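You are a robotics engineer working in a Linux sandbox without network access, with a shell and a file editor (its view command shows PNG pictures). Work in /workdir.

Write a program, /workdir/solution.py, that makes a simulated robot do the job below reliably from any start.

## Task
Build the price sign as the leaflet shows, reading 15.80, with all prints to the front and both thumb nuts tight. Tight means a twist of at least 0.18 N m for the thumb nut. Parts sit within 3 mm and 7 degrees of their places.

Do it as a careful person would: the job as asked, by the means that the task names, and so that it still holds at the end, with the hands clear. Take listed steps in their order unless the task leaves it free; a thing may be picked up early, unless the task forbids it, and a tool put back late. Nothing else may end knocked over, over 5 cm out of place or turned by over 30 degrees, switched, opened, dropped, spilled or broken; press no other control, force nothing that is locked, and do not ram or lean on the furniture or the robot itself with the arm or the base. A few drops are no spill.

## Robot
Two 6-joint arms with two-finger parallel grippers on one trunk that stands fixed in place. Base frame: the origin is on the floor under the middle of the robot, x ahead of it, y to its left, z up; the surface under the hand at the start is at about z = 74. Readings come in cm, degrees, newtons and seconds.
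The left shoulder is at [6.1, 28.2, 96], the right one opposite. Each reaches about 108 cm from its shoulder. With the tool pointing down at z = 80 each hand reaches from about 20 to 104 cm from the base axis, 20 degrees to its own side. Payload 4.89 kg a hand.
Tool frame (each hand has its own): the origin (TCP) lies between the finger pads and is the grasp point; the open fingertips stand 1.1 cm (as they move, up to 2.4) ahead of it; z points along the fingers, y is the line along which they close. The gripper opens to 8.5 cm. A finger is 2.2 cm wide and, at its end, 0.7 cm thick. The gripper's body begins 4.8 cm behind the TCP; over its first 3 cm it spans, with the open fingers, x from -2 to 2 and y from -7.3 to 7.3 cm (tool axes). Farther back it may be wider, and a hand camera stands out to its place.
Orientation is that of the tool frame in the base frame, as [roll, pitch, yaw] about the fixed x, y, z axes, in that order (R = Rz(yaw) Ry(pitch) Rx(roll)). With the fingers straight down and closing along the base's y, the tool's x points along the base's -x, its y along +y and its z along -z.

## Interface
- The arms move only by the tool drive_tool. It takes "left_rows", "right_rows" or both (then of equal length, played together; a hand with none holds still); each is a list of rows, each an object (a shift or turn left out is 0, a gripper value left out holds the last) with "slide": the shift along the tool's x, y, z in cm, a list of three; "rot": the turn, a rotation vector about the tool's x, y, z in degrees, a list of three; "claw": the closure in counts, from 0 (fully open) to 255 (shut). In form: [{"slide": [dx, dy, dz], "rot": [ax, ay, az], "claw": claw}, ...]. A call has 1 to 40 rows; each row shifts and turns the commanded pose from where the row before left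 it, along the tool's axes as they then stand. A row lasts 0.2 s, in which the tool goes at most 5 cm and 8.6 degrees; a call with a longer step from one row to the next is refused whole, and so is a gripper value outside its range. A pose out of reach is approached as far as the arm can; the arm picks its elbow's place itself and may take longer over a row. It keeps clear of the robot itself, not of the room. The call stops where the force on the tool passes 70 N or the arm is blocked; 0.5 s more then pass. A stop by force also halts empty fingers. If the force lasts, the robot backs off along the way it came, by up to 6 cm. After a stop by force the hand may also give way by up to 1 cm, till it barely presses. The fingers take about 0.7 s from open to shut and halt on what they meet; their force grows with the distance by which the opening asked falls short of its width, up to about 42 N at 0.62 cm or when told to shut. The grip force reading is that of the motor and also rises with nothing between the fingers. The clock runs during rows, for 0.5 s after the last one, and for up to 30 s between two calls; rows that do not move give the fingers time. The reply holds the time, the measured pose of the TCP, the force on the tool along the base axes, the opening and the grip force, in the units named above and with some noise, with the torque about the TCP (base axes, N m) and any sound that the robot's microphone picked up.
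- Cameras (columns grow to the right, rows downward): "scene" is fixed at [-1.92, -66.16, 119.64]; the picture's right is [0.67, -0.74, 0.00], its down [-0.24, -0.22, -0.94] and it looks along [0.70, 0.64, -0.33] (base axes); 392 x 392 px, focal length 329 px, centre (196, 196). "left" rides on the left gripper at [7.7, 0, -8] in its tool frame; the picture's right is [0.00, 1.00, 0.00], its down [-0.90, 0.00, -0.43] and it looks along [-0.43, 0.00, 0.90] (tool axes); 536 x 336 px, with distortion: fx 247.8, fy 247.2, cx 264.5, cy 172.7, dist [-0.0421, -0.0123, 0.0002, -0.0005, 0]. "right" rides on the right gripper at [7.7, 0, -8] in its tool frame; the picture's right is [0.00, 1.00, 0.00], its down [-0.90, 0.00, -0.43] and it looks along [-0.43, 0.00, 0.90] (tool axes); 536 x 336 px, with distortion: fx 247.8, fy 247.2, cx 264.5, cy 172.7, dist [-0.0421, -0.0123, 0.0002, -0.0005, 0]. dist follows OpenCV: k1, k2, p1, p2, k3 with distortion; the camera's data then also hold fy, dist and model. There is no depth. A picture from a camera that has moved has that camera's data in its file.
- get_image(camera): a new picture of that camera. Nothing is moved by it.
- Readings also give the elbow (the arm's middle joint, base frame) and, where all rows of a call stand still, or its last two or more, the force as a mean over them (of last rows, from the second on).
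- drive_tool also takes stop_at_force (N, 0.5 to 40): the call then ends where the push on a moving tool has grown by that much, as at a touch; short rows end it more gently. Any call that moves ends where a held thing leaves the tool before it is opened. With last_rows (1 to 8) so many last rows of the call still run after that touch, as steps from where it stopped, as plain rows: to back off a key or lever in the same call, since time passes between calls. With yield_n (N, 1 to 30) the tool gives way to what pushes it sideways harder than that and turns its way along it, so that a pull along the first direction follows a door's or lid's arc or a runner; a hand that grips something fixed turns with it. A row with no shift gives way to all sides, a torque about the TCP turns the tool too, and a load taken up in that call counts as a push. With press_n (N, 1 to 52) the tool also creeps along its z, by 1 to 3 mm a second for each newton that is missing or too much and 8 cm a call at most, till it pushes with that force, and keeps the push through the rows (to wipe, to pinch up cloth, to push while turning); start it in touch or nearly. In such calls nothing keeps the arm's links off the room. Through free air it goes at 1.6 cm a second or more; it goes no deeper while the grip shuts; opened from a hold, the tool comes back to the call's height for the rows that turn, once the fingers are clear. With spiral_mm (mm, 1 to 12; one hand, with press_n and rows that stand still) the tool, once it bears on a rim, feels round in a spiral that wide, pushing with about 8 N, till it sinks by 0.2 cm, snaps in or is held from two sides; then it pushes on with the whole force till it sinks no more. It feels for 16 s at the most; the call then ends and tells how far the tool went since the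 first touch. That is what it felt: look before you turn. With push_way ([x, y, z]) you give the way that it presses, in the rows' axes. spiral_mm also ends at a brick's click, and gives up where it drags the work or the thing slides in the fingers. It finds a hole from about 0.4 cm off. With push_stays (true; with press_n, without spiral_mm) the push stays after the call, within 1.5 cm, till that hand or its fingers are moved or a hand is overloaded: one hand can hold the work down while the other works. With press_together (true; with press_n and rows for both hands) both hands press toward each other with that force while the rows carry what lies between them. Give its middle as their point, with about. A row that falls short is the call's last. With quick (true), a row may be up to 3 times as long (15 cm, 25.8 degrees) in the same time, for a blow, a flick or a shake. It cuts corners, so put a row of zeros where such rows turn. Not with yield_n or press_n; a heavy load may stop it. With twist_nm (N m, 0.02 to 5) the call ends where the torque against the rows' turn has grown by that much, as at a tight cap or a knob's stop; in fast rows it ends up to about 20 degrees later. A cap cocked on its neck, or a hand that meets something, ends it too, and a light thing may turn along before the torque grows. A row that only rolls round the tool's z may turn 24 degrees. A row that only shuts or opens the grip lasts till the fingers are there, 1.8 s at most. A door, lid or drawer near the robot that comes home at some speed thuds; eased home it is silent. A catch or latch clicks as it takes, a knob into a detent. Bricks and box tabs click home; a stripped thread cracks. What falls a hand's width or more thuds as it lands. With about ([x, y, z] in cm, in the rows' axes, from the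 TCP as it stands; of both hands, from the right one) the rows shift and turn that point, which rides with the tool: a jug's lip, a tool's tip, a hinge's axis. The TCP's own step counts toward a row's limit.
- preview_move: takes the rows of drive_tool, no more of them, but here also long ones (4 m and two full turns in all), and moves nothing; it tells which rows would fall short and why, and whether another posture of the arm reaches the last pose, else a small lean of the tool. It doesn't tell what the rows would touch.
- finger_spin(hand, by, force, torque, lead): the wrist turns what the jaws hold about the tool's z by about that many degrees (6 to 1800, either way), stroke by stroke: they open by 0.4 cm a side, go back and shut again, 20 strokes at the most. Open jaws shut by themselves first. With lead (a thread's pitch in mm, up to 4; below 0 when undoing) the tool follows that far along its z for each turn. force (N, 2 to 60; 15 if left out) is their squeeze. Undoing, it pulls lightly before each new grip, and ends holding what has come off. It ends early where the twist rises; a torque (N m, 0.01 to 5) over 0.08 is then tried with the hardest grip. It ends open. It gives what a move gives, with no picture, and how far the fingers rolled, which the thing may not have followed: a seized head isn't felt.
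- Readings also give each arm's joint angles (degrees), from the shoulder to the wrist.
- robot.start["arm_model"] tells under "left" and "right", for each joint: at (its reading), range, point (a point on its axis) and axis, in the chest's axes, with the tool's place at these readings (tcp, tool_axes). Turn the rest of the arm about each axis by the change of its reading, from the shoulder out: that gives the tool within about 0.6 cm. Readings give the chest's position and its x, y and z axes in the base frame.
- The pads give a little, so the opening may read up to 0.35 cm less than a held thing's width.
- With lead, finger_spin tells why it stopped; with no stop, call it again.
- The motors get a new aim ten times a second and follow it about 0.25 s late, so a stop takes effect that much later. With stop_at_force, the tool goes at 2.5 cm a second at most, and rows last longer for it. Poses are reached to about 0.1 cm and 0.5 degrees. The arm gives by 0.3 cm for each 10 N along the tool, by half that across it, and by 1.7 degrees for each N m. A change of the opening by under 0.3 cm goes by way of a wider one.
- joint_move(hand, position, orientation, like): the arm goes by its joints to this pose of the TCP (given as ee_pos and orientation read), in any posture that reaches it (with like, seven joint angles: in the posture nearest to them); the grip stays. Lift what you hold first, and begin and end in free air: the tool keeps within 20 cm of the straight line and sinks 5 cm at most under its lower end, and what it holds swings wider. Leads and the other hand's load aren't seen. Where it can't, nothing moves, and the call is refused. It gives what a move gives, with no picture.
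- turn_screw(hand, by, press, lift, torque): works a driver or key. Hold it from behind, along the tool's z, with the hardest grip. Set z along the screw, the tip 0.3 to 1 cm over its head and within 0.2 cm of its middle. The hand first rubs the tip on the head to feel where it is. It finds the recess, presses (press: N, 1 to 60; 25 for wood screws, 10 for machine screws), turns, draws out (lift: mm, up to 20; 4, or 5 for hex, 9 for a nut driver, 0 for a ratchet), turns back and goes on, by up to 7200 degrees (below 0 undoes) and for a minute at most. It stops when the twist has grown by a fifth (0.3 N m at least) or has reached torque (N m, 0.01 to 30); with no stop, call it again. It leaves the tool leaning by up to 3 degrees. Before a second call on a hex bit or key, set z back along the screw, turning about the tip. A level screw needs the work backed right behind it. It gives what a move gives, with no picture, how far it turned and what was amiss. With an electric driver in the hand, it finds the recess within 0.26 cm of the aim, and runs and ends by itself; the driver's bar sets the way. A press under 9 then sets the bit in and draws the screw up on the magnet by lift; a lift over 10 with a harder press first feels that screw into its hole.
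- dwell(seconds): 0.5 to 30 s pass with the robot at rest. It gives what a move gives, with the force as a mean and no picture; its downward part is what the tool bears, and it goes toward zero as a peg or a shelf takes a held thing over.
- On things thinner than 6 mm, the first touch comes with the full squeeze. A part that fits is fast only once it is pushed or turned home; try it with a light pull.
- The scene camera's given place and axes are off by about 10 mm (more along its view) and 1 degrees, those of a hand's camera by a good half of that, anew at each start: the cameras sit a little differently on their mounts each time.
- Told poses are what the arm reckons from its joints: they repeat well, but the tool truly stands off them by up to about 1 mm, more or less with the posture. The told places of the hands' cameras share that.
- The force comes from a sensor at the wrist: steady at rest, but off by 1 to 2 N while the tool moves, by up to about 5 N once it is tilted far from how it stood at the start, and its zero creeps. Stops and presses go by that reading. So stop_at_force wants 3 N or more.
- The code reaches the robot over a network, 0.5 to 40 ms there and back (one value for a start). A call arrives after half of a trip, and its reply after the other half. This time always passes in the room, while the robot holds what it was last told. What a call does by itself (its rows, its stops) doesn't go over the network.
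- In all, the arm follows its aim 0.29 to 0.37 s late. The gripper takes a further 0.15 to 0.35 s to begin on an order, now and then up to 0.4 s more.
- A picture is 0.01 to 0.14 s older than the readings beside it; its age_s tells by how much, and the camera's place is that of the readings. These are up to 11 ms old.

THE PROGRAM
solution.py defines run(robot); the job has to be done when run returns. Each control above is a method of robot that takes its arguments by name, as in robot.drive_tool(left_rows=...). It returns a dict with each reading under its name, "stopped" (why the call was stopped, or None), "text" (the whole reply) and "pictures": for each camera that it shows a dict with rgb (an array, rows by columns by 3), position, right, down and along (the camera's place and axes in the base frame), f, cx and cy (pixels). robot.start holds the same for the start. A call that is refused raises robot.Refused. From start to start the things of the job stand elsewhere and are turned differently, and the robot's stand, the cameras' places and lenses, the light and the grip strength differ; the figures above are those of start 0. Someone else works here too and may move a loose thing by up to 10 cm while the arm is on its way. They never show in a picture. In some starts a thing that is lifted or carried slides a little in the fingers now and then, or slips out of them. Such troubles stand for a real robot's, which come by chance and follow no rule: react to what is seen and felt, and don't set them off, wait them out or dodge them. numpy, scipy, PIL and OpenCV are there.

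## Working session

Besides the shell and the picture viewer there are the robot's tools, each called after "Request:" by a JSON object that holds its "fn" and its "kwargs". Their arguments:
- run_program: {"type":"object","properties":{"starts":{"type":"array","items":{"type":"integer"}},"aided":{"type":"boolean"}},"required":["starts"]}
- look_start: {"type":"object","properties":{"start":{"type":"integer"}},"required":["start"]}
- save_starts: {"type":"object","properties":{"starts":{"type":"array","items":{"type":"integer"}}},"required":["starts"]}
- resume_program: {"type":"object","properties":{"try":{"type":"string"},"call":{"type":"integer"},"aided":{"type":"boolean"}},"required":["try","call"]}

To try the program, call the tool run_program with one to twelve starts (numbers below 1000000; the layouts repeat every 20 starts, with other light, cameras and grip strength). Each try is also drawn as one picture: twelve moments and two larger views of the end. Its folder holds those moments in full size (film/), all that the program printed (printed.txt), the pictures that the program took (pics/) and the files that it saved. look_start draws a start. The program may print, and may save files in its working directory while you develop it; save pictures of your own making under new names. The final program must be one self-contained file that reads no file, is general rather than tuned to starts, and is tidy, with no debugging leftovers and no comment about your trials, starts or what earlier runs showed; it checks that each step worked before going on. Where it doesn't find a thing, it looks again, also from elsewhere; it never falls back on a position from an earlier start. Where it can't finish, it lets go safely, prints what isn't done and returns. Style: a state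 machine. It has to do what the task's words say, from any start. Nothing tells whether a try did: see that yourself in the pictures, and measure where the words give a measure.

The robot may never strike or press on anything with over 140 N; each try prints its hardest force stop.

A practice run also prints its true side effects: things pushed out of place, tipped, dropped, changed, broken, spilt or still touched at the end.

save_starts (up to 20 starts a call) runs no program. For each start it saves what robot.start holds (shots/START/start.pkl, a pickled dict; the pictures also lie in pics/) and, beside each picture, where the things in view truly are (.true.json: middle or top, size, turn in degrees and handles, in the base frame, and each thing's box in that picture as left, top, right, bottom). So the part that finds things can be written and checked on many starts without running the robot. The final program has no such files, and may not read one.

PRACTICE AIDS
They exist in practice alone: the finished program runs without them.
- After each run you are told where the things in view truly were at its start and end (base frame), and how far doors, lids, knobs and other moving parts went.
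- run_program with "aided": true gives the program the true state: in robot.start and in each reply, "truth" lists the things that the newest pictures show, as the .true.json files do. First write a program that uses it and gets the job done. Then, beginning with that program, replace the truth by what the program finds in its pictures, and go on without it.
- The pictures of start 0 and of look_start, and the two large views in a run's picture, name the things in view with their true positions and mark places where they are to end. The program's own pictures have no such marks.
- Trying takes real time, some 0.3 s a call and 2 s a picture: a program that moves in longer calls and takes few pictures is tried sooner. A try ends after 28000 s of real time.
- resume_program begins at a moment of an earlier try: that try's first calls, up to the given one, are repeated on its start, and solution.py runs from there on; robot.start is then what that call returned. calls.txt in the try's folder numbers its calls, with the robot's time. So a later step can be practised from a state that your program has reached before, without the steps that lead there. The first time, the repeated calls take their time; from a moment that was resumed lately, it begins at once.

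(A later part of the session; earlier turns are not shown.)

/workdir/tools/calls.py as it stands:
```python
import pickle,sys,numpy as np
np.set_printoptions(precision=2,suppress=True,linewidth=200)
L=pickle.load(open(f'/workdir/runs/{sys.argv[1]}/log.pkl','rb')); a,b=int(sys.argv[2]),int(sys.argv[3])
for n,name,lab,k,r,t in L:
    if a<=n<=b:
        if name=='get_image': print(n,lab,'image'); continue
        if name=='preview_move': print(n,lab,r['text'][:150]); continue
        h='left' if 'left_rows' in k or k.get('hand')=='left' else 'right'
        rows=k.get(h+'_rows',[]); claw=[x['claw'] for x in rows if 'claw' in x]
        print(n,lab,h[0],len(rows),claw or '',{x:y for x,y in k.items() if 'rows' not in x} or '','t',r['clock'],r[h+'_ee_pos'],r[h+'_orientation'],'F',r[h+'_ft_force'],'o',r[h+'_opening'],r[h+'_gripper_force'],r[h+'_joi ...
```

Request:
{"fn": "run_program", "kwargs": {"starts": [281,282,283,284,285,286,287,288], "aided": true}}

```text
start 281: the program ran to its end; ended at 2165 s after 1457 calls; force stops 0; side effects: ps card is still touched; picture: runs/064_start281/film.png
truly, at the start (base frame, cm): sign base middle [64.1, -3.5, 76.2], turned -92.0 degrees; number one tile middle [45.8, 21.0, 78.3], turned -106.0 degrees; number five tile middle [64.2, 25.4, 78.3], turned -106.0 degrees; decimal point tile middle [44.0, 14.6, 78.3], turned -106.0 degrees; number eight tile middle [69.5, 44.5, 78.3], turned -106.0 degrees; number zero tile middle [47.6, 27.3, 78.3], turned -106.0 degrees; unit tile middle [67.8, 38.1, 78.3], turned -106.0 degrees; grooved post middle [54.9, -35.1, 84.0], turned -79.0 degrees; grooved post middle [56.3, -42.0, 84.0], turned 101.0 degrees; middle bar middle [49.5, -3.8, 74.7], turned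 104.0 degrees; name board middle [69.7, -34.5, 78.4], turned -99.0 degrees; top rail middle [77.2, 6.2, 75.3], turned 111.0 degrees; offer star middle [80.4, 32.4, 79.2], turned -60.0 degrees; thumb nut middle [50.8, -21.9, 74.8], turned -37.0 degrees; thumb nut middle [60.8, -26.9, 74.8], turned -116.0 degrees; number six tile middle [49.4, 33.7, 78.3], turned -106.0 degrees
truly, at the end (base frame, cm): sign base middle [52.2, 7.3, 76.2], turned -152.0 degrees; number one tile middle [60.8, 12.0, 79.1], turned -152.0 degrees; number five tile middle [57.4, 9.8, 79.1], turned -152.0 degrees; decimal point tile middle [54.5, 8.6, 79.1], turned -152.0 degrees; number eight tile middle [51.7, 7.1, 79.1], turned -152.0 degrees; number zero tile middle [48.1, 5.1, 79.1], turned -152.0 degrees; unit tile middle [44.1, 3.0, 79.1], turned -152.0 degrees; grooved post middle [63.9, 13.6, 84.8], turned -152.0 degrees; grooved post middle [40.5, 1.0, 84.8], turned 28.0 degrees; middle bar middle [52.2, 7.3, 83.5], turned 28.0 degrees; name board middle [68.8, 5.8, 106.5], turned -170.0 degrees; top rail middle [77.2, 6.2, 75.3], turned 111.0 degrees; offer star middle [80.4, 32.4, 79.2], turned -60.0 degrees; thumb nut middle [50.8, -21.9, 74.8], turned -37.0 degrees; thumb nut middle [60.8, -26.9, 74.8], turned -116.0 degrees; leaflet middle [96.1, -0.5, 87.3], turned -87.0 degrees
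.8 75.1] tilt 73 False err [ 0.03 -0.01 -0.01] tilt 75
TRACED 1061 board at [45.4 -8.2 75.3] tilt 71 False err [-0.   -0.01  0.05] tilt 72
TRACED 1078 board at [43.3 -5.  75.2] tilt 108 False err [ 0.05 -0.11  0.05] tilt 72
rescue: the fingers did not close on the board
TRACED 1136 board at [43.5 -6.1 74.7] tilt 95 False err [ 0.14 -0.22  0.26] tilt 77
EVENT 1145 rescue board lifted: base  err -10.30 -12.40 0.00 yaw -59.7 tilt 0 [74.0, 78.4] open 7.15
EVENT 1145 rescue board lifted: 1  err -5.47 -3.99 -0.00 yaw -59.7 tilt 0 [75.6, 82.6] open 7.15
EVENT 1145 rescue board lifted: 5  err -7.24 -7.30 -0.00 yaw -59.7 tilt 7 [75.6, 82.6] open 7.15
EVENT 1145 rescue board lifted: .  err -9.12 -10.15 -0.00 yaw -59.7 tilt 0 [75.6, 82.6] open 7.15
EVENT 1145 rescue board lifted: 8  err -10.71 -12.89 -0.00 yaw -59.7 tilt 0 [75.6, 82.6] open 7.15
EVENT 1145 rescue board lifted: 0  err -12.67 -16.41 -0.00 yaw -59.7 tilt 0 [75.6, 82.6] open 7.15
EVENT 1145 rescue board lifted: unit  err -15.21 -20.53 -0.00 yaw -59.7 tilt 7 [75.6, 82.6] open 7.15
EVENT 1145 rescue board lifted: post  err -3.76 -0.95 -0.00 yaw -59.7 tilt 0 [75.6, 94.0] open 7.15
EVENT 1145 rescue board lifted: post  err 16.85 23.84 -0.00 yaw -59.7 tilt 0 [75.6, 94.0] open 7.15
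EVENT 1145 rescue board lifted: bar  err -10.30 -12.40 0.00 yaw -59.7 tilt 0 [82.8, 84.2] open 7.15
TRACED 1159 board at [ 63.7   9.8 104.7] tilt 172 True err [-0.01  0.08 -0.02] tilt 172
TRACED 1180 board at [ 48.1 -10.  104.6] tilt 4 True err [ 0.04 -0.01 -0.  ] tilt 4
TRACED 1255 board at [ 48.  -10.1 104.6] tilt 0 True err [ 0.11 -0.05 -0.04] tilt 0
approach: the board is not where it was
TRACED 1314 board at [ 36.5 -13.8  74.2] tilt 90 False err [ 0.01  0.02 -0.01] tilt 90
EVENT 1324 rescue board lifted: unit  err -14.92 -20.32 -0.00 yaw -59.7 tilt 0 [75.6, 82.6] open 7.2
TRACED 1411 board at [ 47.9 -10.1 104.5] tilt 179 True err [ 0.06 -0.02  0.11] tilt 180
TRACED 1429 board at [ 48.   10.  104.5] tilt 1 True err [-0.02  0.04 -0.11] tilt 1
carry: the base is not where it was
search: the base was not found
put_back: the left arm has no free way to [ 69.7 -34.5  87.5]
put_back: the left arm has no free way to [ 69.7 -34.5  87.5]
put_back: the left arm has no free way to [ 69.7 -34.5  87.5]
put_back: the left arm has no free way to [ 69.7 -34.5  87.5]
give_up: the left arm has no free way to [ 69.7 -34.5  87.5]
Not done; still to be fitted: board, rail, nut, nut, star
step 9 calls 1457 pictures 292 real 2004 own 294 clock 2165.0

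start 282: the program ran to its end; ended at 2452 s after 1460 calls; force stops 0; side effects: none; picture: runs/064_start282/film.png
truly, at the start (base frame, cm): sign base middle [59.4, -0.4, 76.2], turned -97.0 degrees; number one tile middle [57.2, 32.7, 78.3], turned -90.0 degrees; number five tile middle [64.9, 22.3, 78.3], turned -90.0 degrees; decimal point tile middle [57.2, 26.1, 78.3], turned -90.0 degrees; number eight tile middle [64.8, 42.1, 78.3], turned -90.0 degrees; number zero tile middle [57.3, 39.3, 78.3], turned -90.0 degrees; unit tile middle [64.9, 35.5, 78.3], turned -90.0 degrees; grooved post middle [57.4, -31.5, 84.0], turned -98.0 degrees; grooved post middle [56.5, -38.5, 84.0], turned 82.0 degrees; middle bar middle [47.1, -15.3, 74.7], turned -101.0 degrees; name board middle [80.7, -29.1, 78.4], turned -100.0 degrees; top rail middle [71.1, 0.4, 75.3], turned -94.0 degrees; offer star middle [83.0, 18.0, 79.2], turned -95.0 degrees; thumb nut middle [61.6, -22.4, 74.8], turned 124.0 degrees; thumb nut middle [78.9, -12.1, 74.8], turned 10.0 degrees; post holder middle [56.9, -35.0, 75.5], turned -98.0 degrees
truly, at the end (base frame, cm): sign base middle [59.4, -0.4, 76.2], turned -97.0 degrees; number one tile middle [60.6, 9.4, 79.1], turned -97.0 degrees; number five tile middle [60.1, 5.3, 79.1], turned -97.0 degrees; decimal point tile middle [59.7, 2.2, 79.1], turned -97.0 degrees; number eight tile middle [59.3, -1.0, 79.1], turned -97.0 degrees; number zero tile middle [58.8, -5.0, 79.1], turned -97.0 degrees; unit tile middle [58.3, -9.5, 79.1], turned -97.0 degrees; grooved post middle [61.0, 12.8, 84.8], turned -99.0 degrees; grooved post middle [57.8, -13.6, 84.8], turned 81.0 degrees; middle bar middle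 [59.4, -0.4, 83.5], turned -97.0 degrees; name board middle [59.4, -0.3, 87.8], turned -97.0 degrees; top rail middle [59.5, -0.3, 92.9], turned -97.0 degrees; offer star middle [59.4, -0.4, 97.2], turned -97.0 degrees; thumb nut middle [57.8, -13.6, 93.6], turned 130.0 degrees; thumb nut middle [61.0, 12.8, 93.6], turned 62.0 degrees; number six tile middle [57.3, 45.9, 78.3], turned -90.0 degrees
anded pose now lies on the row's line, as far along as the tool got
TRACED 476 0 at [58.6 -4.2 79.5] tilt 25 True err [-0.21  0.14 -0.01] tilt 24
rescue: the right arm was stopped: stopped in row 13 (right hand): the force on the tool changed by as much as was asked; the commanded pose now lies on the row's line, as far along as the tool got
TRACED 541 0 at [59.8 -1.  79.1] tilt 8 True err [-1.43 -3.1   0.33] tilt 24
EVENT 545 approach 0 above: 8  err -0.15 0.35 0.10 yaw -0.2 tilt 9 [75.6, 82.7] open 3.16
grasp: the fingers did not close on the 0
TRACED 604 0 at [58.5 -4.7 79.8] tilt 28 True err [-0.01  0.15 -0.33] tilt 28
rescue: the right arm was stopped: stopped in row 3 (right hand): the force on the tool changed by as much as was asked; the commanded pose now lies on the row's line, as far along as the tool got
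TRACED 663 0 at [58.5 -4.4 79.8] tilt 34 False err [-0.09  0.26 -0.37] tilt 33
rescue: the right arm was stopped: it fell short
TRACED 725 0 at [58.4 -4.3 79.5] tilt 33 True err [ 0.03  0.22 -0.11] tilt 34
rescue: the right arm was stopped: stopped in row 5 (right hand): the force on the tool changed by as much as was asked; the commanded pose now lies on the row's line, as far along as the tool got
TRACED 784 0 at [58.5 -4.3 79.8] tilt 35 True err [-0.08  0.19 -0.37] tilt 35
rescue: the right arm was stopped: stopped in row 3 (right hand): the force on the tool changed by as much as was asked; the commanded pose now lies on the row's line, as far along as the tool got
TRACED 853 0 at [58.4 -4.2 79.6] tilt 32 True err [ 0.02  0.14 -0.24] tilt 34
EVENT 861 rescue 0 lifted: 8  err -0.04 0.31 0.03 yaw -0.3 tilt 7 [75.6, 82.6] open 0.88
HEARD 863 set_down 0 ['heard: thud']
set_down: the part slipped out of the fingers
TRACED 912 0 at [48.7  7.4 74.4] tilt 90 True err [ 0.04 -0.07 -0.  ] tilt 90
TRACED 945 0 at [41.   8.9 77.5] tilt 0 True err [ 0.02 -0.02  0.02] tilt 0
inspect: the 8 is askew
EVENT 996 insert 8 inserted: 8 held err -0.22 -0.03 -0.09 yaw -0.3 tilt 2 [75.6, 82.7] open 0.88
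HEARD 1054 carry post ['heard: thud']
DROP 1054 post
TRACED 1073 post at [ 58.3 -20.8  83.2] tilt 0 True err [-0.03  0.07  0.  ] tilt 0
HEARD 1294 carry rail ['heard: thud']
DROP 1294 rail
TRACED 1313 rail at [71.1  0.5 75.3] tilt 0 True err [0.   0.04 0.03] tilt 0
EVENT 1366 carry nut carried: nut held err 0.15 0.07 0.18 yaw 0.0 tilt 3 [97.7, 99.5] open 2.44
The sign is built, and both nuts are tight.
step 14 calls 1460 pictures 332 real 2236 own 157 clock 2452.5

start 283: the program ran to its end; ended at 1175 s after 636 calls; force stops 0; side effects: none; picture: runs/064_start283/film.png
truly, at the start (base frame, cm): sign base middle [59.7, 0.3, 76.2], turned -91.0 degrees; number one tile middle [45.1, 28.6, 78.3], turned -91.0 degrees; number five tile middle [63.3, 24.3, 78.3], turned -85.0 degrees; decimal point tile middle [45.0, 22.0, 78.3], turned -91.0 degrees; number eight tile middle [61.7, 44.0, 78.3], turned -85.0 degrees; number zero tile middle [45.3, 35.2, 78.3], turned -91.0 degrees; unit tile middle [62.3, 37.5, 78.3], turned -85.0 degrees; grooved post middle [51.5, -34.4, 84.0], turned -102.0 degrees; grooved post middle [50.1, -41.3, 84.0], turned 78.0 degrees; middle bar middle [42.0, -15.7, 74.7], turned 43.0 degrees; name board middle [76.2, -34.2, 78.4], turned -101.0 degrees; top rail middle [76.4, 2.2, 75.3], turned 70.0 degrees; offer star middle [86.8, 24.9, 79.2], turned -105.0 degrees; thumb nut middle [58.8, -24.6, 74.8], turned -100.0 degrees; thumb nut middle [65.0, -22.8, 74.8], turned -45.0 degrees; number three tile middle [62.8, 30.9, 78.3], turned -85.0 degrees
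truly, at the end (base frame, cm): sign base middle [59.7, 0.3, 76.2], turned -91.0 degrees; number one tile middle [59.9, 10.2, 79.1], turned -91.0 degrees; number five tile middle [59.8, 6.1, 79.1], turned -92.0 degrees; decimal point tile middle [59.7, 2.9, 79.1], turned -91.0 degrees; number eight tile middle [59.7, -0.3, 79.1], turned -91.0 degrees; number zero tile middle [59.6, -4.4, 79.1], turned -91.0 degrees; unit tile middle [59.5, -8.9, 79.1], turned -91.0 degrees; grooved post middle [60.0, 13.6, 84.8], turned -93.0 degrees; grooved post middle [59.4, -13.0, 84.8], turned 86.0 degrees; middle bar middle [59.7, 0.4, 83.5], turned 89.0 degrees; name board middle [59.7, 0.3, 87.8], turned -91.0 degrees; top rail middle [59.8, 0.4, 92.9], turned 89.0 degrees; offer star middle [59.7, 0.4, 97.2], turned -91.0 degrees; thumb nut middle [59.4, -13.0, 93.6], turned -53.0 degrees; thumb nut middle [60.0, 13.6, 93.6], turned 2.0 degrees; number six tile middle [45.5, 41.8, 78.3], turned -92.0 degrees
inspect: the 8 is askew
The sign is built, and both nuts are tight.
step 14 calls 636 pictures 129 real 1240 own 33 clock 1175.3

start 284: the program ran to its end; ended at 1764 s after 959 calls; force stops 0; side effects: none; picture: runs/064_start284/film.png
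truly, at the start (base frame, cm): sign base middle [46.3, -9.8, 76.2], turned 110.0 degrees; number one tile middle [65.4, 31.9, 78.3], turned -71.0 degrees; number five tile middle [80.2, 23.6, 78.3], turned -75.0 degrees; decimal point tile middle [67.5, 25.6, 78.3], turned -71.0 degrees; number eight tile middle [75.2, 42.8, 78.3], turned -75.0 degrees; number zero tile middle [63.3, 38.2, 78.3], turned -71.0 degrees; unit tile middle [77.0, 36.4, 78.3], turned -75.0 degrees; grooved post middle [70.6, -34.3, 84.0], turned -117.0 degrees; grooved post middle [67.4, -40.5, 84.0], turned 63.0 degrees; middle bar middle [61.7, 12.3, 74.7], turned 167.0 degrees; name board middle [90.1, -29.9, 78.4], turned -83.0 degrees; top rail middle [79.2, 2.5, 75.3], turned -167.0 degrees; offer star middle [88.4, 26.9, 79.2], turned -76.0 degrees; thumb nut middle [69.9, -7.8, 74.8], turned -25.0 degrees; thumb nut middle [71.3, -14.4, 74.8], turned -53.0 degrees; number six tile middle [61.1, 44.4, 78.3], turned -71.0 degrees
truly, at the end (base frame, cm): sign base middle [46.4, -9.8, 76.2], turned 110.0 degrees; number one tile middle [49.7, -19.1, 79.1], turned 110.0 degrees; number five tile middle [48.4, -15.2, 79.1], turned 109.0 degrees; decimal point tile middle [47.3, -12.2, 79.1], turned 110.0 degrees; number eight tile middle [46.2, -9.2, 79.1], turned 110.0 degrees; number zero tile middle [44.8, -5.4, 79.1], turned 110.0 degrees; unit tile middle [43.1, -1.2, 79.1], turned 110.0 degrees; grooved post middle [50.9, -22.3, 84.8], turned 108.0 degrees; grooved post middle [41.8, 2.6, 84.8], turned -71.0 degrees; middle bar middle [46.3, -9.8, 83.5], turned 110.0 degrees; name board middle [46.4, -9.9, 87.8], turned 110.0 degrees; top rail middle [46.3, -9.9, 92.9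], turned 110.0 degrees; offer star middle [46.3, -9.9, 97.2], turned 110.0 degrees; thumb nut middle [41.8, 2.5, 93.6], turned 57.0 degrees; thumb nut middle [50.9, -22.3, 93.6], turned 162.0 degrees
EVENT 194 grasp 0 lifted: 0 held err -1.33 0.03 0.04 yaw -0.4 tilt 1 [77.8, 84.8] open 0.88
EVENT 218 insert 0 inserted: 8  err -0.02 -0.38 0.00 yaw -0.1 tilt 7 [75.6, 82.6] open 0.92
insert: the 0 does not go in
find: the tile rack is not where it was
TRACED 290 0 at [63.2 38.3 78.2] tilt 0 True err [-0.02  0.    0.05] tilt 0
inspect: the 8 is askew
DROP 371 unit
TRACED 396 unit at [63.4 21.4 77.5] tilt 0 True err [0.02 0.05 0.02] tilt 0
HEARD 474 carry post ['heard: thud']
DROP 474 post
TRACED 493 post at [ 65.7 -15.9  75. ] tilt 90 True err [-0.13 -0.06  0.  ] tilt 90
EVENT 504 rescue post lifted: nut  err 4.76 0.64 0.40 yaw 0.0 tilt 90 [73.5, 76.9] open 2.0
TRACED 525 post at [ 52.9 -35.9  83.2] tilt 0 True err [-0.02 -0.02  0.  ] tilt 0
approach: the board rack is not where it was
find: the nut is not where it was
search: the nut was not found
TRACED 820 nut at [ 76.1 -13.8  75.3] tilt 90 True err [-0.03  0.04 -0.07] tilt 90
TRACED 851 nut at [77.1  6.1 74.8] tilt 0 True err [0.03 0.02 0.  ] tilt 0
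The sign is built, and both nuts are tight.
step 14 calls 959 pictures 191 real 1746 own 64 clock 1764.4

start 285: the program ran to its end; ended at 1634 s after 914 calls; force stops 0; side effects: none; picture: runs/064_start285/film.png
truly, at the start (base frame, cm): sign base middle [67.5, -1.2, 76.2], turned -83.0 degrees; number one tile middle [51.9, 30.0, 78.3], turned -59.0 degrees; number five tile middle [66.8, 21.9, 78.3], turned -98.0 degrees; decimal point tile middle [55.3, 24.3, 78.3], turned -59.0 degrees; number eight tile middle [69.4, 41.5, 78.3], turned -98.0 degrees; number zero tile middle [48.6, 35.7, 78.3], turned -59.0 degrees; unit tile middle [68.5, 35.0, 78.3], turned -98.0 degrees; grooved post middle [67.2, -37.9, 84.0], turned -114.0 degrees; grooved post middle [64.3, -44.3, 84.0], turned 66.0 degrees; middle bar middle [44.8, 0.2, 74.7], turned -165.0 degrees; name board middle [82.2, -34.0, 78.4], turned -97.0 degrees; top rail middle [79.0, -1.1, 75.3], turned 82.0 degrees; offer star middle [80.4, 27.4, 79.2], turned -124.0 degrees; thumb nut middle [54.7, -16.7, 74.8], turned -156.0 degrees; thumb nut middle [61.2, -24.7, 74.8], turned -103.0 degrees; number six tile middle [45.2, 41.3, 78.3], turned -59.0 degrees
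truly, at the end (base frame, cm): sign base middle [67.5, -1.2, 76.2], turned -83.0 degrees; number one tile middle [66.3, 8.6, 79.1], turned -83.0 degrees; number five tile middle [66.8, 4.6, 79.1], turned -84.0 degrees; decimal point tile middle [67.2, 1.4, 79.1], turned -83.0 degrees; number eight tile middle [67.6, -1.8, 79.1], turned -83.0 degrees; number zero tile middle [68.1, -5.9, 79.1], turned -83.0 degrees; unit tile middle [68.7, -10.4, 79.1], turned -83.0 degrees; grooved post middle [65.9, 12.0, 84.8], turned -85.0 degrees; grooved post middle [69.1, -14.4, 84.8], turned 95.0 degrees; middle bar middle [67.6, -1.2, 83.5], turned -83.0 degrees; name board middle [67.5, -1.1, 87.8], turned -83.0 degrees; top rail middle [67.5, -1.2, 92.9], turned 97.0 degrees; offer star middle [67.6, -1.2, 97.2], turned -83.0 degrees; thumb nut middle [65.9, 12.0, 93.6], turned -98.0 degrees; thumb nut middle [69.1, -14.4, 93.6], turned -98.0 degrees; number six tile middle [45.2, 41.3, 78.3], turned -59.0 degrees
DROP 81 1
TRACED 100 1 at [52.2 29.8 78.2] tilt 0 True err [-0.06 -0.11  0.13] tilt 0
HEARD 264 carry unit ['heard: thud']
DROP 264 unit
TRACED 283 unit at [68.5 12.8 79. ] tilt 0 True err [-0.02 -0.05  0.09] tilt 0
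approach: the unit is not where it was
TRACED 308 unit at [68.5 12.8 79. ] tilt 0 True err [-0.02 -0.04  0.07] tilt 0
HEARD 551 carry rail ['heard: thud']
DROP 551 rail
TRACED 567 rail at [78.7 -1.  75.3] tilt 0 True err [ 0.01 -0.05  0.03] tilt 0
HEARD 656 carry nut ['heard: thud']
DROP 656 nut
examine: the nut was not found
TRACED 748 nut at [46.6 -4.8 74.8] tilt 180 True err [-0.   -0.06 -0.  ] tilt 180
TRACED 781 nut at [47.2 -6.1 75.3] tilt 90 True err [ 0.05 -0.02 -0.07] tilt 90
TRACED 810 nut at [ 47.  -12.   74.8] tilt 0 True err [ 0.03 -0.02  0.  ] tilt 0
The sign is built, and both nuts are tight.
step 14 calls 914 pictures 187 real 1706 own 84 clock 1633.9

start 286: the program ran to its end; ended at 1762 s after 955 calls; force stops 0; side effects: ps star is still touched; picture: runs/064_start286/film.png
truly, at the start (base frame, cm): sign base middle [63.0, 4.1, 76.2], turned -82.0 degrees; number one tile middle [44.9, 34.4, 78.3], turned -115.0 degrees; number five tile middle [59.7, 29.5, 78.3], turned -106.0 degrees; decimal point tile middle [42.1, 28.5, 78.3], turned -115.0 degrees; number eight tile middle [65.2, 48.5, 78.3], turned -106.0 degrees; number zero tile middle [47.7, 40.4, 78.3], turned -115.0 degrees; unit tile middle [63.4, 42.2, 78.3], turned -106.0 degrees; grooved post middle [39.2, -19.5, 84.0], turned -84.0 degrees; grooved post middle [39.9, -26.5, 84.0], turned 96.0 degrees; middle bar middle [43.8, 3.9, 74.7], turned 138.0 degrees; name board middle [73.2, -31.0, 78.4], turned -105.0 degrees; top rail middle [76.1, 12.4, 75.3], turned -83.0 degrees; offer star middle [76.7, 36.5, 79.2], turned -57.0 degrees; thumb nut middle [55.8, -22.5, 74.8], turned 48.0 degrees; thumb nut middle [56.5, -16.7, 74.8], turned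 -71.0 degrees; number three tile middle [61.6, 35.8, 78.3], turned -106.0 degrees
truly, at the end (base frame, cm): sign base middle [63.0, 4.1, 76.2], turned -82.0 degrees; number one tile middle [61.6, 13.8, 79.1], turned -81.0 degrees; number five tile middle [62.2, 9.8, 79.1], turned -82.0 degrees; decimal point tile middle [62.6, 6.6, 79.1], turned -82.0 degrees; number eight tile middle [63.1, 3.5, 79.1], turned -82.0 degrees; number zero tile middle [63.6, -0.6, 79.1], turned -82.0 degrees; unit tile middle [64.3, -5.0, 79.1], turned -81.0 degrees; grooved post middle [61.1, 17.2, 84.8], turned -84.0 degrees; grooved post middle [64.9, -9.0, 84.8], turned 96.0 degrees; middle bar middle [63.0, 4.1, 83.5], turned 98.0 degrees; name board middle [63.0, 4.2, 87.8], turned -82.0 degrees; top rail middle [63.1, 4.2, 92.9], turned -82.0 degrees; offer star middle [55.7, -10.3, 135.2], turned 60.0 degrees; thumb nut middle [64.9, -9.0, 93.6], turned 117.0 degrees; thumb nut middle [61.1, 17.2, 93.6], turned -150.0 degrees; post holder middle [39.6, -23.0, 75.5], turned -84.0 degrees
HEARD 191 carry 0 ['heard: thud']
DROP 191 0
TRACED 210 0 at [54.4 28.9 75.5] tilt 71 True err [-0.05  0.09 -0.01] tilt 71
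TRACED 245 0 at [47.  14.9 77.5] tilt 0 True err [0.09 0.06 0.02] tilt 0
DROP 326 post
TRACED 345 post at [46.7 -6.8 75.3] tilt 88 True err [-0.06 -0.03  0.13] tilt 88
EVENT 355 rescue post lifted: bar  err 0.18 1.16 0.00 yaw 3.8 tilt 0 [74.0, 75.4] open 2.01
TRACED 380 post at [41.  -6.1 83.2] tilt 0 True err [ 0.06 -0.01  0.  ] tilt 0
carry: the base is not where it was
HEARD 660 carry nut ['heard: thud']
DROP 660 nut
TRACED 679 nut at [ 57.  -25.8  75.2] tilt 89 True err [ 0.08 -0.02 -0.  ] tilt 90
TRACED 696 nut at [ 58.  -25.4  75. ] tilt 41 True err [0.05 0.07 0.01] tilt 42
TRACED 713 nut at [ 59.2 -24.7  74.9] tilt 41 True err [-0.03  0.04  0.08] tilt 42
TRACED 744 nut at [44.  -3.1 74.8] tilt 0 True err [ 0.04 -0.01  0.  ] tilt 0
HEARD 860 carry star ['heard: thud, thud']
DROP 860 star
TRACED 879 star at [66.9 41.2 75.7] tilt 109 True err [ 0.05  0.09 -0.04] tilt 110
TRACED 903 star at [ 56.1  -9.9 105.5] tilt 1 True err [-0.1   0.01 -0.1 ] tilt 0
part_hands: the left arm has no free way to [ 31.  38. 112.]
part_hands: the left arm has no free way to [ 31.  38. 112.]
part_hands: the left arm has no free way to [ 31.  38. 112.]
part_hands: the left arm has no free way to [ 31.  38. 112.]
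part_hands: the left arm has no free way to [ 31.  38. 112.]
part_hands: the left arm has no free way to [ 31.  38. 112.]
part_hands: the left arm has no free way to [ 31.  38. 112.]
part_hands: the left arm has no free way to [ 31.  38. 112.]
part_hands: the left arm has no free way to [ 31.  38. 112.]
part_hands: the left arm has no free way to [ 31.  38. 112.]
part_hands: the left arm has no free way to [ 31.  38. 112.]
part_hands: the left arm has no free way to [ 31.  38. 112.]
part_hands: the left arm has no free way to [ 31.  38. 112.]
give_up: the left arm has no free way to [ 31.  38. 112.]
Not done; still to be fitted: star
step 13 calls 955 pictures 180 real 1734 own 91 clock 1762.1

start 287: the program ran to its end; ended at 1842 s after 1044 calls; force stops 0; side effects: none; picture: runs/064_start287/film.png
truly, at the start (base frame, cm): sign base middle [61.3, 7.3, 76.2], turned -90.0 degrees; number one tile middle [41.6, 30.1, 78.3], turned -91.0 degrees; number five tile middle [65.4, 31.3, 78.3], turned -87.0 degrees; decimal point tile middle [41.5, 23.5, 78.3], turned -91.0 degrees; number eight tile middle [64.4, 51.1, 78.3], turned -87.0 degrees; number zero tile middle [41.7, 36.7, 78.3], turned -91.0 degrees; unit tile middle [64.8, 44.5, 78.3], turned -87.0 degrees; grooved post middle [44.6, -26.3, 84.0], turned -67.0 degrees; grooved post middle [47.3, -32.8, 84.0], turned 113.0 degrees; middle bar middle [43.6, 5.8, 74.7], turned -63.0 degrees; name board middle [77.9, -26.0, 78.4], turned -91.0 degrees; top rail middle [76.8, 16.2, 75.3], turned -68.0 degrees; offer star middle [80.5, 39.8, 79.2], turned -89.0 degrees; thumb nut middle [71.5, -3.4, 74.8], turned 21.0 degrees; thumb nut middle [79.3, -8.3, 74.8], turned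 30.0 degrees; number six tile middle [41.8, 43.3, 78.3], turned -91.0 degrees
truly, at the end (base frame, cm): sign base middle [61.3, 7.3, 76.2], turned -90.0 degrees; number one tile middle [61.2, 17.1, 79.1], turned -91.0 degrees; number five tile middle [61.2, 13.1, 79.1], turned -90.0 degrees; decimal point tile middle [61.2, 9.8, 79.1], turned -89.0 degrees; number eight tile middle [61.2, 6.7, 79.1], turned -90.0 degrees; number zero tile middle [61.3, 2.6, 79.1], turned -89.0 degrees; unit tile middle [61.3, -1.9, 79.1], turned -89.0 degrees; grooved post middle [61.2, 20.6, 84.8], turned -91.0 degrees; grooved post middle [61.3, -6.0, 84.8], turned 88.0 degrees; middle bar middle [61.3, 7.2, 83.5], turned -90.0 degrees; name board middle [61.3, 7.3, 87.8], turned -90.0 degrees; top rail middle [61.2, 7.4, 92.9], turned -90.0 degrees; offer star middle [61.3, 7.4, 97.2], turned -90.0 degrees; thumb nut middle [61.2, 20.6, 93.6], turned 59.0 degrees; thumb nut middle [61.3, -6.0, 93.6], turned 86.0 degrees; number six tile middle [41.8, 43.3, 78.3], turned -91.0 degrees
HEARD 81 carry 1 ['heard: thud']
DROP 81 1
TRACED 100 1 at [57.4 19.7 79. ] tilt 1 True err [-0.09 -0.12  0.1 ] tilt 0
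DROP 174 .
TRACED 193 . at [47.6 19.2 77.5] tilt 0 True err [-0.03  0.06  0.  ] tilt 0
HEARD 267 carry 0 ['heard: thud']
DROP 267 0
TRACED 286 0 at [52.5 18.  77.5] tilt 0 True err [-0.1  -0.06  0.  ] tilt 0
DROP 333 unit
examine: the unit was not found
examine: the unit was not found
examine: the unit was not found
TRACED 587 unit at [63.2 11.5 77.8] tilt 92 False err [ 0.12  0.08 -0.08] tilt 90
TRACED 621 unit at [ 62.1 -23.8  76.1] tilt 90 True err [ 0.07 -0.02  0.02] tilt 90
TRACED 652 unit at [ 62.  -24.   77.5] tilt 0 True err [-0.04  0.03  0.  ] tilt 0
EVENT 931 approach nut above: nut  err -1.47 -7.31 0.00 yaw 0.0 tilt 0 [74.0, 75.6] open 5.0
approach: the nut is not where it was
EVENT 974 verify nut verify: post  err 0.11 0.38 0.00 yaw -1.3 tilt 0 [75.6, 94.0] open 3.92
The sign is built, and both nuts are tight.
step 14 calls 1044 pictures 233 real 1864 own 107 clock 1842.4

start 288: the program ran to its end; ended at 2852 s after 1553 calls; force stops 0; side effects: none; picture: runs/064_start288/film.png
truly, at the start (base frame, cm): sign base middle [65.4, 0.0, 76.2], turned -92.0 degrees; number one tile middle [53.4, 28.2, 78.3], turned -99.0 degrees; number five tile middle [68.4, 23.6, 78.3], turned -89.0 degrees; decimal point tile middle [52.3, 21.7, 78.3], turned -99.0 degrees; number eight tile middle [67.9, 43.4, 78.3], turned -89.0 degrees; number zero tile middle [54.5, 34.7, 78.3], turned -99.0 degrees; unit tile middle [68.1, 36.8, 78.3], turned -89.0 degrees; grooved post middle [58.4, -30.0, 84.0], turned -102.0 degrees; grooved post middle [57.0, -36.8, 84.0], turned 78.0 degrees; middle bar middle [44.8, -1.4, 74.7], turned 27.0 degrees; name board middle [69.7, -33.6, 78.4], turned -77.0 degrees; top rail middle [77.6, -2.3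, 75.3], turned 86.0 degrees; offer star middle [82.9, 29.4, 79.2], turned -55.0 degrees; thumb nut middle [53.5, -21.7, 74.8], turned -22.0 degrees; thumb nut middle [60.7, -20.9, 74.8], turned 38.0 degrees; number six tile middle [55.5, 41.2, 78.3], turned -99.0 degrees
truly, at the end (base frame, cm): sign base middle [65.4, 0.0, 76.2], turned -92.0 degrees; number one tile middle [65.4, 9.8, 79.1], turned -92.0 degrees; number five tile middle [65.6, 5.7, 79.1], turned -93.0 degrees; decimal point tile middle [65.5, 2.5, 79.1], turned -92.0 degrees; number eight tile middle [65.4, -0.6, 79.1], turned -92.0 degrees; number zero tile middle [65.2, -4.8, 79.1], turned -92.0 degrees; unit tile middle [65.1, -9.2, 79.1], turned -92.0 degrees; grooved post middle [65.8, 13.3, 84.8], turned -93.0 degrees; grooved post middle [65.0, -13.3, 84.8], turned 86.0 degrees; middle bar middle [65.4, 0.0, 83.5], turned 88.0 degrees; name board middle [65.4, 0.0, 87.8], turned -92.0 degrees; top rail middle [65.5, 0.1, 92.9], turned 88.0 degrees; offer star middle [65.5, 0.0, 97.2], turned 88.0 degrees; thumb nut middle [65.8, 13.3, 93.6], turned 34.0 degrees; thumb nut middle [65.0, -13.3, 93.6], turned -173.0 degrees; number six tile middle [55.6, 41.2, 78.3], turned -99.0 degrees
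HEARD 226 carry unit ['heard: thud']
DROP 226 unit
TRACED 245 unit at [67.3 25.3 77.8] tilt 89 True err [-0.05 -0.11  0.27] tilt 90
EVENT 254 rescue unit lifted: 3  err -5.14 0.06 -1.41 yaw 89.4 tilt 90 [75.1, 78.6] open 0.81
TRACED 275 unit at [40.9 12.3 77.5] tilt 0 True err [-0.06 -0.07  0.02] tilt 0
DROP 359 post
TRACED 378 post at [ 63.6 -24.6  75. ] tilt 90 True err [0.04 0.01 0.  ] tilt 90
EVENT 388 rescue post lifted: nut  err -0.57 -0.43 0.00 yaw 0.0 tilt 0 [74.0, 75.6] open 2.0
TRACED 410 post at [ 41. -24.  75.] tilt 90 True err [ 0.03 -0.03  0.  ] tilt 90
TRACED 439 post at [ 41.  -29.8  83.2] tilt 0 True err [ 0.   -0.03  0.  ] tilt 0
EVENT 537 insert bar inserted: bar held err 0.00 0.06 -0.37 yaw 0.0 tilt 0 [82.8, 84.3] open 1.81
DROP 670 nut
examine: the nut was not found
examine: the nut was not found
examine: the nut was not found
examine: the nut was not found
examine: the nut was not found
examine: the nut was not found
examine: the left arm has no free way to [ 31.  38. 112.]
TRACED 1149 nut at [ 71.  -28.4  75. ] tilt 96 True
rescue: the fingers did not close on the nut
TRACED 1206 nut at [ 53.5 -21.7  74.8] tilt 0 True
EVENT 1217 grasp nut lifted: nut  err -0.10 -0.04 3.00 yaw 0.0 tilt 0 [77.0, 78.6] open 2.57
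EVENT 1220 carry nut carried: nut  err 11.28 31.86 18.80 yaw 0.0 tilt 180 [92.8, 94.4] open 2.57
HEARD 1231 tighten nut ['heard: thud']
EVENT 1240 verify nut verify: nut  err 19.90 24.40 0.00 yaw 0.0 tilt 180 [74.0, 75.6] open 3.89
find: the nut is not where it was
search: the nut was not found
examine: the nut was not found
TRACED 1365 nut at [73.9  2.4 74.8] tilt 180 True err [ 0.04 -0.02 -0.  ] tilt 180
TRACED 1394 nut at [46.7  2.9 75.3] tilt 90 True err [ 0.    0.   -0.08] tilt 90
TRACED 1422 nut at [47.   3.  74.8] tilt 0 True err [-0.02  0.02  0.  ] tilt 0
HEARD 1475 carry star ['heard: thud']
DROP 1475 star
TRACED 1494 star at [72.3  9.1 75.2] tilt 74 True err [-0.02 -0.1   0.08] tilt 76
EVENT 1503 rescue star lifted: 1  err 0.13 -0.31 0.00 yaw -0.3 tilt 7 [75.6, 82.6] open 6.97
TRACED 1520 star at [ 63.8 -10.  105.5] tilt 2 True err [ 0.08 -0.07  0.03] tilt 1
EVENT 1537 carry star carried: star held err 0.08 -0.03 0.08 yaw -179.7 tilt 1 [97.9, 106.8] open 0.41
EVENT 1551 verify star verify: star  err 0.06 0.08 0.00 yaw 179.8 tilt 0 [92.8, 101.6] open 1.81
The sign is built, and both nuts are tight.
step 14 calls 1553 pictures 347 real 2994 own 471 clock 2852.3
```

```bash
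cd /workdir && cp v/final_057.py solution.py; grep -v "PREVIEW\|trace \[" runs/064_start286/notes.txt | sed -n '/TRACED 903/,+22p' | cut -c1-200; grep PREVIEW runs/064_start286/notes.txt | cut -c1-170 | sort | uniq -c; ls runs/064_start286 | grep part_hands | head -20 | tr '\n' ' '; python tools/calls.py 064_start286 905 925 j | cut -c1-220
```

```text
    TRACED 903 star at [ 56.1  -9.9 105.5] tilt 1 True err [-0.1   0.01 -0.1 ] tilt 0
[903] 1699s approach star
    above ('right', 180, 0, 0) 1.75 0.91 0.58 err 0.03 -0.05 -0.07 yaw 179.6 tilt 0
[907] 1705s grasp star
    gripped 0.4 35.4 [0.8 0.8 0.9]
[913] 1713s part_hands star
    SETBACK part_hands the left arm has no free way to [ 31.  38. 112.]
[916] 1720s part_hands star
    SETBACK part_hands the left arm has no free way to [ 31.  38. 112.]
[919] 1724s part_hands star
    SETBACK part_hands the left arm has no free way to [ 31.  38. 112.]
[922] 1728s part_hands star
    SETBACK part_hands the left arm has no free way to [ 31.  38. 112.]
[925] 1732s part_hands star
    SETBACK part_hands the left arm has no free way to [ 31.  38. 112.]
[928] 1736s part_hands star
    SETBACK part_hands the left arm has no free way to [ 31.  38. 112.]
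[931] 1740s part_hands star
    SETBACK part_hands the left arm has no free way to [ 31.  38. 112.]
[934] 1744s part_hands star
    SETBACK part_hands the left arm has no free way to [ 31.  38. 112.]
[937] 1747s part_hands star
    SETBACK part_hands the left arm has no free way to [ 31.  38. 112.]
state_part_hands_913.pkl state_part_hands_916.pkl state_part_hands_919.pkl state_part_hands_922.pkl state_part_hands_925.pkl state_part_hands_928.pkl state_part_hands_931.pkl state_part_hands_934.pkl state_part_hands_937.pkl state_part_hands_940.pkl state_part_hands_943.pkl state_part_hands_946.pkl state_part_hands_949.pkl 905 approach star every row is in reach
906 approach star r 15   t 1704.6 [56.02, -9.92, 113.86] [-179.8, 0.0, -119.1] F [0.2, 1.1, 0.4] o 2.79 0.1 [19.7, 11.7, 0.0, 77.6, 89.5, 90.2, -41.2] 
907 approach star image
908 grasp star r 1 [201]  t 1705.9 [56.02, -9.92, 113.87] [-179.8, 0.0, -119.0] F [0.3, 0.9, 0.4] o 1.8 0.0 [19.7, 11.7, 0.0, 77.6, 89.5, 90.2, -41.3] 
909 grasp star r 4  {'stop_at_force': 8} t 1707.9 [56.08, -9.97, 110.54] [-179.8, 0.0, -119.0] F [0.0, 0.8, 0.7] o 1.8 0.1 [19.6, 11.9, 0.0, 82.3, 94.3, 90.2, -41.3] 
910 grasp star r 6  {'stop_at_force': 8} t 1709.7 [56.07, -9.97, 109.06] [-179.8, 0.0, -119.0] F [0.3, 0.3, 0.4] o 1.8 0.0 [19.7, 12.1, 0.0, 84.2, 96.4, 90.2, -41.3] 
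911 grasp star r 1   t 1710.5 [56.07, -9.98, 109.07] [179.7, 0.1, -119.0] F [0.6, 1.0, 0.5] o 1.8 0.0 [19.5, 12.2, 0.0, 84.0, 96.1, 89.8, -41.5] 
912 grasp star r 1   t 1711.3 [56.0, -9.9, 109.1] [-179.8, 0.0, -119.7] F [0.2, 0.7, 0.4] o 1.8 0.1 [19.7, 12.0, 0.0, 84.2, 96.4, 90.2, -40.6] 
913 grasp star r 1 [255]  t 1712.7 [56.06, -9.83, 109.12] [179.9, -0.2, -120.0] F [0.8, 0.8, 0.9] o 0.4 35.4 [19.7, 12.3, 0.0, 83.8, 95.9, 90.1, -40.3] 
914 part_hands star l 1 [23]  t 1714.4 [55.6, -9.72, 106.08] [-37.6, -65.2, -174.8] F [-0.5, 2.8, -2.0] o 7.81 0.1 [35.5, 50.1, 0.0, 102.0, 261.6, 90.3, 164.1] 
915 part_hands star l 7  {'stop_at_force': 30} t 1717.8 [50.24, -5.99, 103.78] [-37.7, -65.2, -174.8] F [-0.6, 3.2, -2.2] o 7.81 0.1 [35.6, 49.5, 0.0, 112.6, 271.5, 90.4, 164.1] 
916 part_hands star r 4  {'stop_at_force': 12} t 1720.0 [55.99, -9.89, 113.08] [-179.9, -0.1, -119.8] F [0.3, 0.6, -0.1] o 0.4 35.7 [19.7, 11.8, 0.0, 78.6, 90.5, 90.1, -40.5] 
917 part_hands star l 1 [23]  t 1720.9 [50.25, -5.99, 103.79] [-37.6, -65.2, -174.8] F [-0.7, 2.9, -2.2] o 7.81 0.1 [35.6, 49.5, 0.0, 112.6, 271.5, 90.4, 164.1] 
918 part_hands star l 7  {'stop_at_force': 30} t 1722.1 [49.4, -5.34, 103.42] [-38.5, -65.5, -174.1] F [-0.4, 2.8, -2.1] o 7.81 0.0 [35.6, 49.2, 0.0, 114.5, 272.6, 90.3, 164.1] 
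919 part_hands star r 4  {'stop_at_force': 12} t 1724.3 [56.01, -9.88, 117.07] [-179.9, -0.1, -119.8] F [0.6, 0.9, -0.1] o 0.4 36.1 [19.7, 12.1, 0.0, 72.5, 84.6, 90.1, -40.5] 
920 part_hands star l 1 [23]  t 1725.1 [49.4, -5.34, 103.43] [-38.4, -65.5, -174.1] F [-0.1, 2.7, -2.2] o 7.81 0.0 [35.6, 49.2, 0.0, 114.5, 272.6, 90.3, 164.1] 
921 part_hands star l 7  {'stop_at_force': 30} t 1726.0 [49.21, -5.3, 103.45] [-38.4, -65.5, -174.1] F [-0.6, 3.4, -2.2] o 7.81 0.1 [35.7, 49.1, 0.0, 114.8, 272.8, 90.5, 164.0] 
922 part_hands star r 4  {'stop_at_force': 12} t 1728.2 [56.02, -9.93, 121.04] [-179.9, -0.1, -119.8] F [0.0, 0.8, -0.2] o 0.4 35.5 [19.7, 12.9, 0.0, 65.6, 78.5, 90.1, -40.5] 
923 part_hands star l 1 [23]  t 1729.0 [49.21, -5.31, 103.45] [-38.4, -65.5, -174.1] F [-0.6, 2.9, -2.1] o 7.81 0.1 [35.7, 49.1, 0.0, 114.7, 272.8, 90.5, 164.0] 
924 part_hands star l 7  {'stop_at_force': 30} t 1729.8 [48.93, -5.1, 103.44] [-39.3, -65.9, -173.4] F [-0.5, 3.0, -1.7] o 7.81 0.1 [35.7, 48.8, 0.0, 115.6, 272.7, 90.4, 164.0] 
925 part_hands star r 4  {'stop_at_force': 12} t 1732.1 [56.02, -9.87, 125.03] [-179.9, -0.1, -119.8] F [0.2, 0.9, 0.2] o 0.4 35.7 [19.7, 14.5, 0.0, 57.6, 72.0, 90.1, -40.5] 
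```

```bash
cd /workdir && grep -v "PREVIEW\|trace \[" runs/064_start281/notes.txt | sed -n '/DROP board/,/TRACED 1159/p' | grep -v "^    EVENT" | cut -c1-200 | head -120
```

```text
    DROP board
[801] 1227s recover board
    leads [ 70.59 -71.71  76.38   0.39] [ 60.03 -51.42  86.77   0.2 ] [ 86.64 -65.26  85.66   0.09] [ 51.25 -66.41  79.13   0.06] [ 55.57 -51.83  91.94   0.02] [ 55.5  -51.1   93.74   0.  ]
[810] 1239s examine board
    merit 3 0.31
[820] 1254s examine board
    merit 3 0.27
[830] 1270s examine board
    merit 3 0.43
[840] 1286s examine board
    SETBACK examine the board was not found
[840] 1286s withdraw board
[842] 1289s choose board
[842] 1289s recover board
    leads [ 70.69 -64.76  76.1    0.44] [ 70.66 -59.04  76.15   0.37] [ 42.16 -67.88  75.57   0.32] [ 57.9  -49.67  96.66   0.17] [ 89.22 -65.29  81.82  -0.  ] [ 51.4  -52.76  97.51  -0.05] [ 72.41 -4
[879] 1329s examine board
    merit 3 0.3
[889] 1356s examine board
    merit 3 0.36
[899] 1372s examine board
    merit 3 0.52
[909] 1388s examine board
    SETBACK examine the board was not found
[909] 1388s withdraw board
[911] 1392s choose board
[911] 1392s recover board
    leads [ 70.75 -68.19  76.1    0.46] [ 83.51 -69.28  78.8    0.34] [ 56.8  -49.58 100.19   0.15] [ 84.18 -70.39  79.72   0.1 ] [ 53.85 -52.17  98.54   0.04] [ 54.49 -52.08  90.89   0.01] [ 74.09 -4
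[948] 1432s examine board
    merit 3 0.44
[958] 1458s examine board
    merit 3 0.53
    orient [-0.04  0.13  0.    0.  ]
    orient [0.05 0.11 0.   0.  ]
    TRACED 974 board at [ 68.7 -41.2  78.4] tilt 175 False err [ 1.15  6.55 -0.05] tilt 3
[974] 1485s take_up board
    holder board rack err 6.65 0.21 0.04 yaw 179.9 tilt 3
[974] 1485s rescue board
    pinch right 0.41 -2.9 lean 0.0 0.0 rest 179.96 0.0
    pinched 0.41 29.3 [ 0.3 -1.3 -0.3] [ 0.07 -0.02 -0.    0.1   0.1  -0.01]
[982] 1508s offer board
    SETBACK offer the right arm has no free way to the other hand
[983] 1518s set_down board
    SETBACK set_down the right arm was stopped: it fell short
[988] 1534s set_down board
    set stopped in row 7 (ri [ 0.5 -4.  -1.8] [ 0.03 -0.01 -2.44 -0.51 -0.6   0.79]
    SETBACK set_down the right arm was stopped: stopped in row 6 (right hand): the held thing left the tool; the commanded pose is now the measured one
[995] 1548s withdraw board
[997] 1554s choose board
[997] 1554s recover board
    leads [49.22 -9.75 74.42  0.91] [49.22 -9.75 74.41  0.91] [66.64 15.43 80.38  0.28] [ 39.28 -60.25  77.87   0.07] [ 37.31 -64.06  75.65   0.05] [ 27.14 -32.85 103.58  -0.14] [49.33 -9.83 75.04  0.
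[1034] 1598s examine board
    merit 3 0.77
    orient [0. 0. 0. 0.]
    TRACED 1044 board at [49.4 -9.8 75.1] tilt 73 False err [ 0.03 -0.01 -0.01] tilt 75
[1044] 1625s take_up board
    holder None err -0.03 -0.01 -0.03 yaw 0.2 tilt 75
[1044] 1625s rescue board
[1044] 1625s drag board
    drag right [ 49.55 -10.39  77.54 180.     0.   180.  ] [-5.2  3. ]
[1051] 1656s examine board
    merit 3 0.81
    orient [0. 0. 0. 0.]
    TRACED 1061 board at [45.4 -8.2 75.3] tilt 71 False err [-0.   -0.01  0.05] tilt 72
[1061] 1668s take_up board
    holder None err 0.00 0.04 0.00 yaw 0.0 tilt 72
[1061] 1668s rescue board
[1061] 1668s drag board
    drag right [ 45.54  -8.81  77.66 180.     0.   180.  ] [-3.   5.2]
[1068] 1698s examine board
    merit 3 0.82
    orient [0. 0. 0. 0.]
    TRACED 1078 board at [43.3 -5.  75.2] tilt 108 False err [ 0.05 -0.11  0.05] tilt 72
[1078] 1710s take_up board
    holder None err 0.02 0.08 0.09 yaw 179.8 tilt 72
[1078] 1710s rescue board
    pinch right 7.18 -2.54 lean 18.03 18.03 rest 108.03 0.0
    pinched 0.0 24.6 [-3.2 -0.4 14.2] [-0.07  0.25 -0.55 -0.17  0.08  0.07]
    SETBACK rescue the fingers did not close on the board
[1086] 1731s withdraw board
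[1088] 1736s choose board
[1088] 1736s recover board
    leads [43.56 -6.07 74.91  0.89] [ 38.02 -52.26  79.73   0.27] [ 44.17 -60.69  76.11   0.14] [ 34.29 -43.13  84.48   0.1 ] [56.17  9.24 83.25  0.09] [ 39.94 -53.68  79.57   0.06] [43.73 -6.19 75.04
[1126] 1787s examine board
    merit 3 0.89
    orient [0. 0. 0. 0.]
    TRACED 1136 board at [43.5 -6.1 74.7] tilt 95 False err [ 0.14 -0.22  0.26] tilt 77
[1136] 1814s take_up board
    holder None err 0.02 0.27 0.22 yaw 179.8 tilt 77
[1136] 1814s rescue board
    pinch right 7.18 -1.36 lean 5.48 5.48 rest 95.48 0.22
    pinched 7.15 32.8 [-1.  -0.3  0.1] [-0.03 -0.06 -0.04 -0.02  0.11 -0.14]
[1145] 1836s offer board
    offer [ 64.  10. 101.   0.   0. 120.] 90.0
[1148] 1857s hand_over board
    offered 3 0.58 [-0.07  0.75  0.1   7.42  0.71 -0.07]
    orient [0.35 0.85 0.   0.  ]
    TRACED 1159 board at [ 63.7   9.8 104.7] tilt 172 True err [-0.01  0.08 -0.02] tilt 172
```

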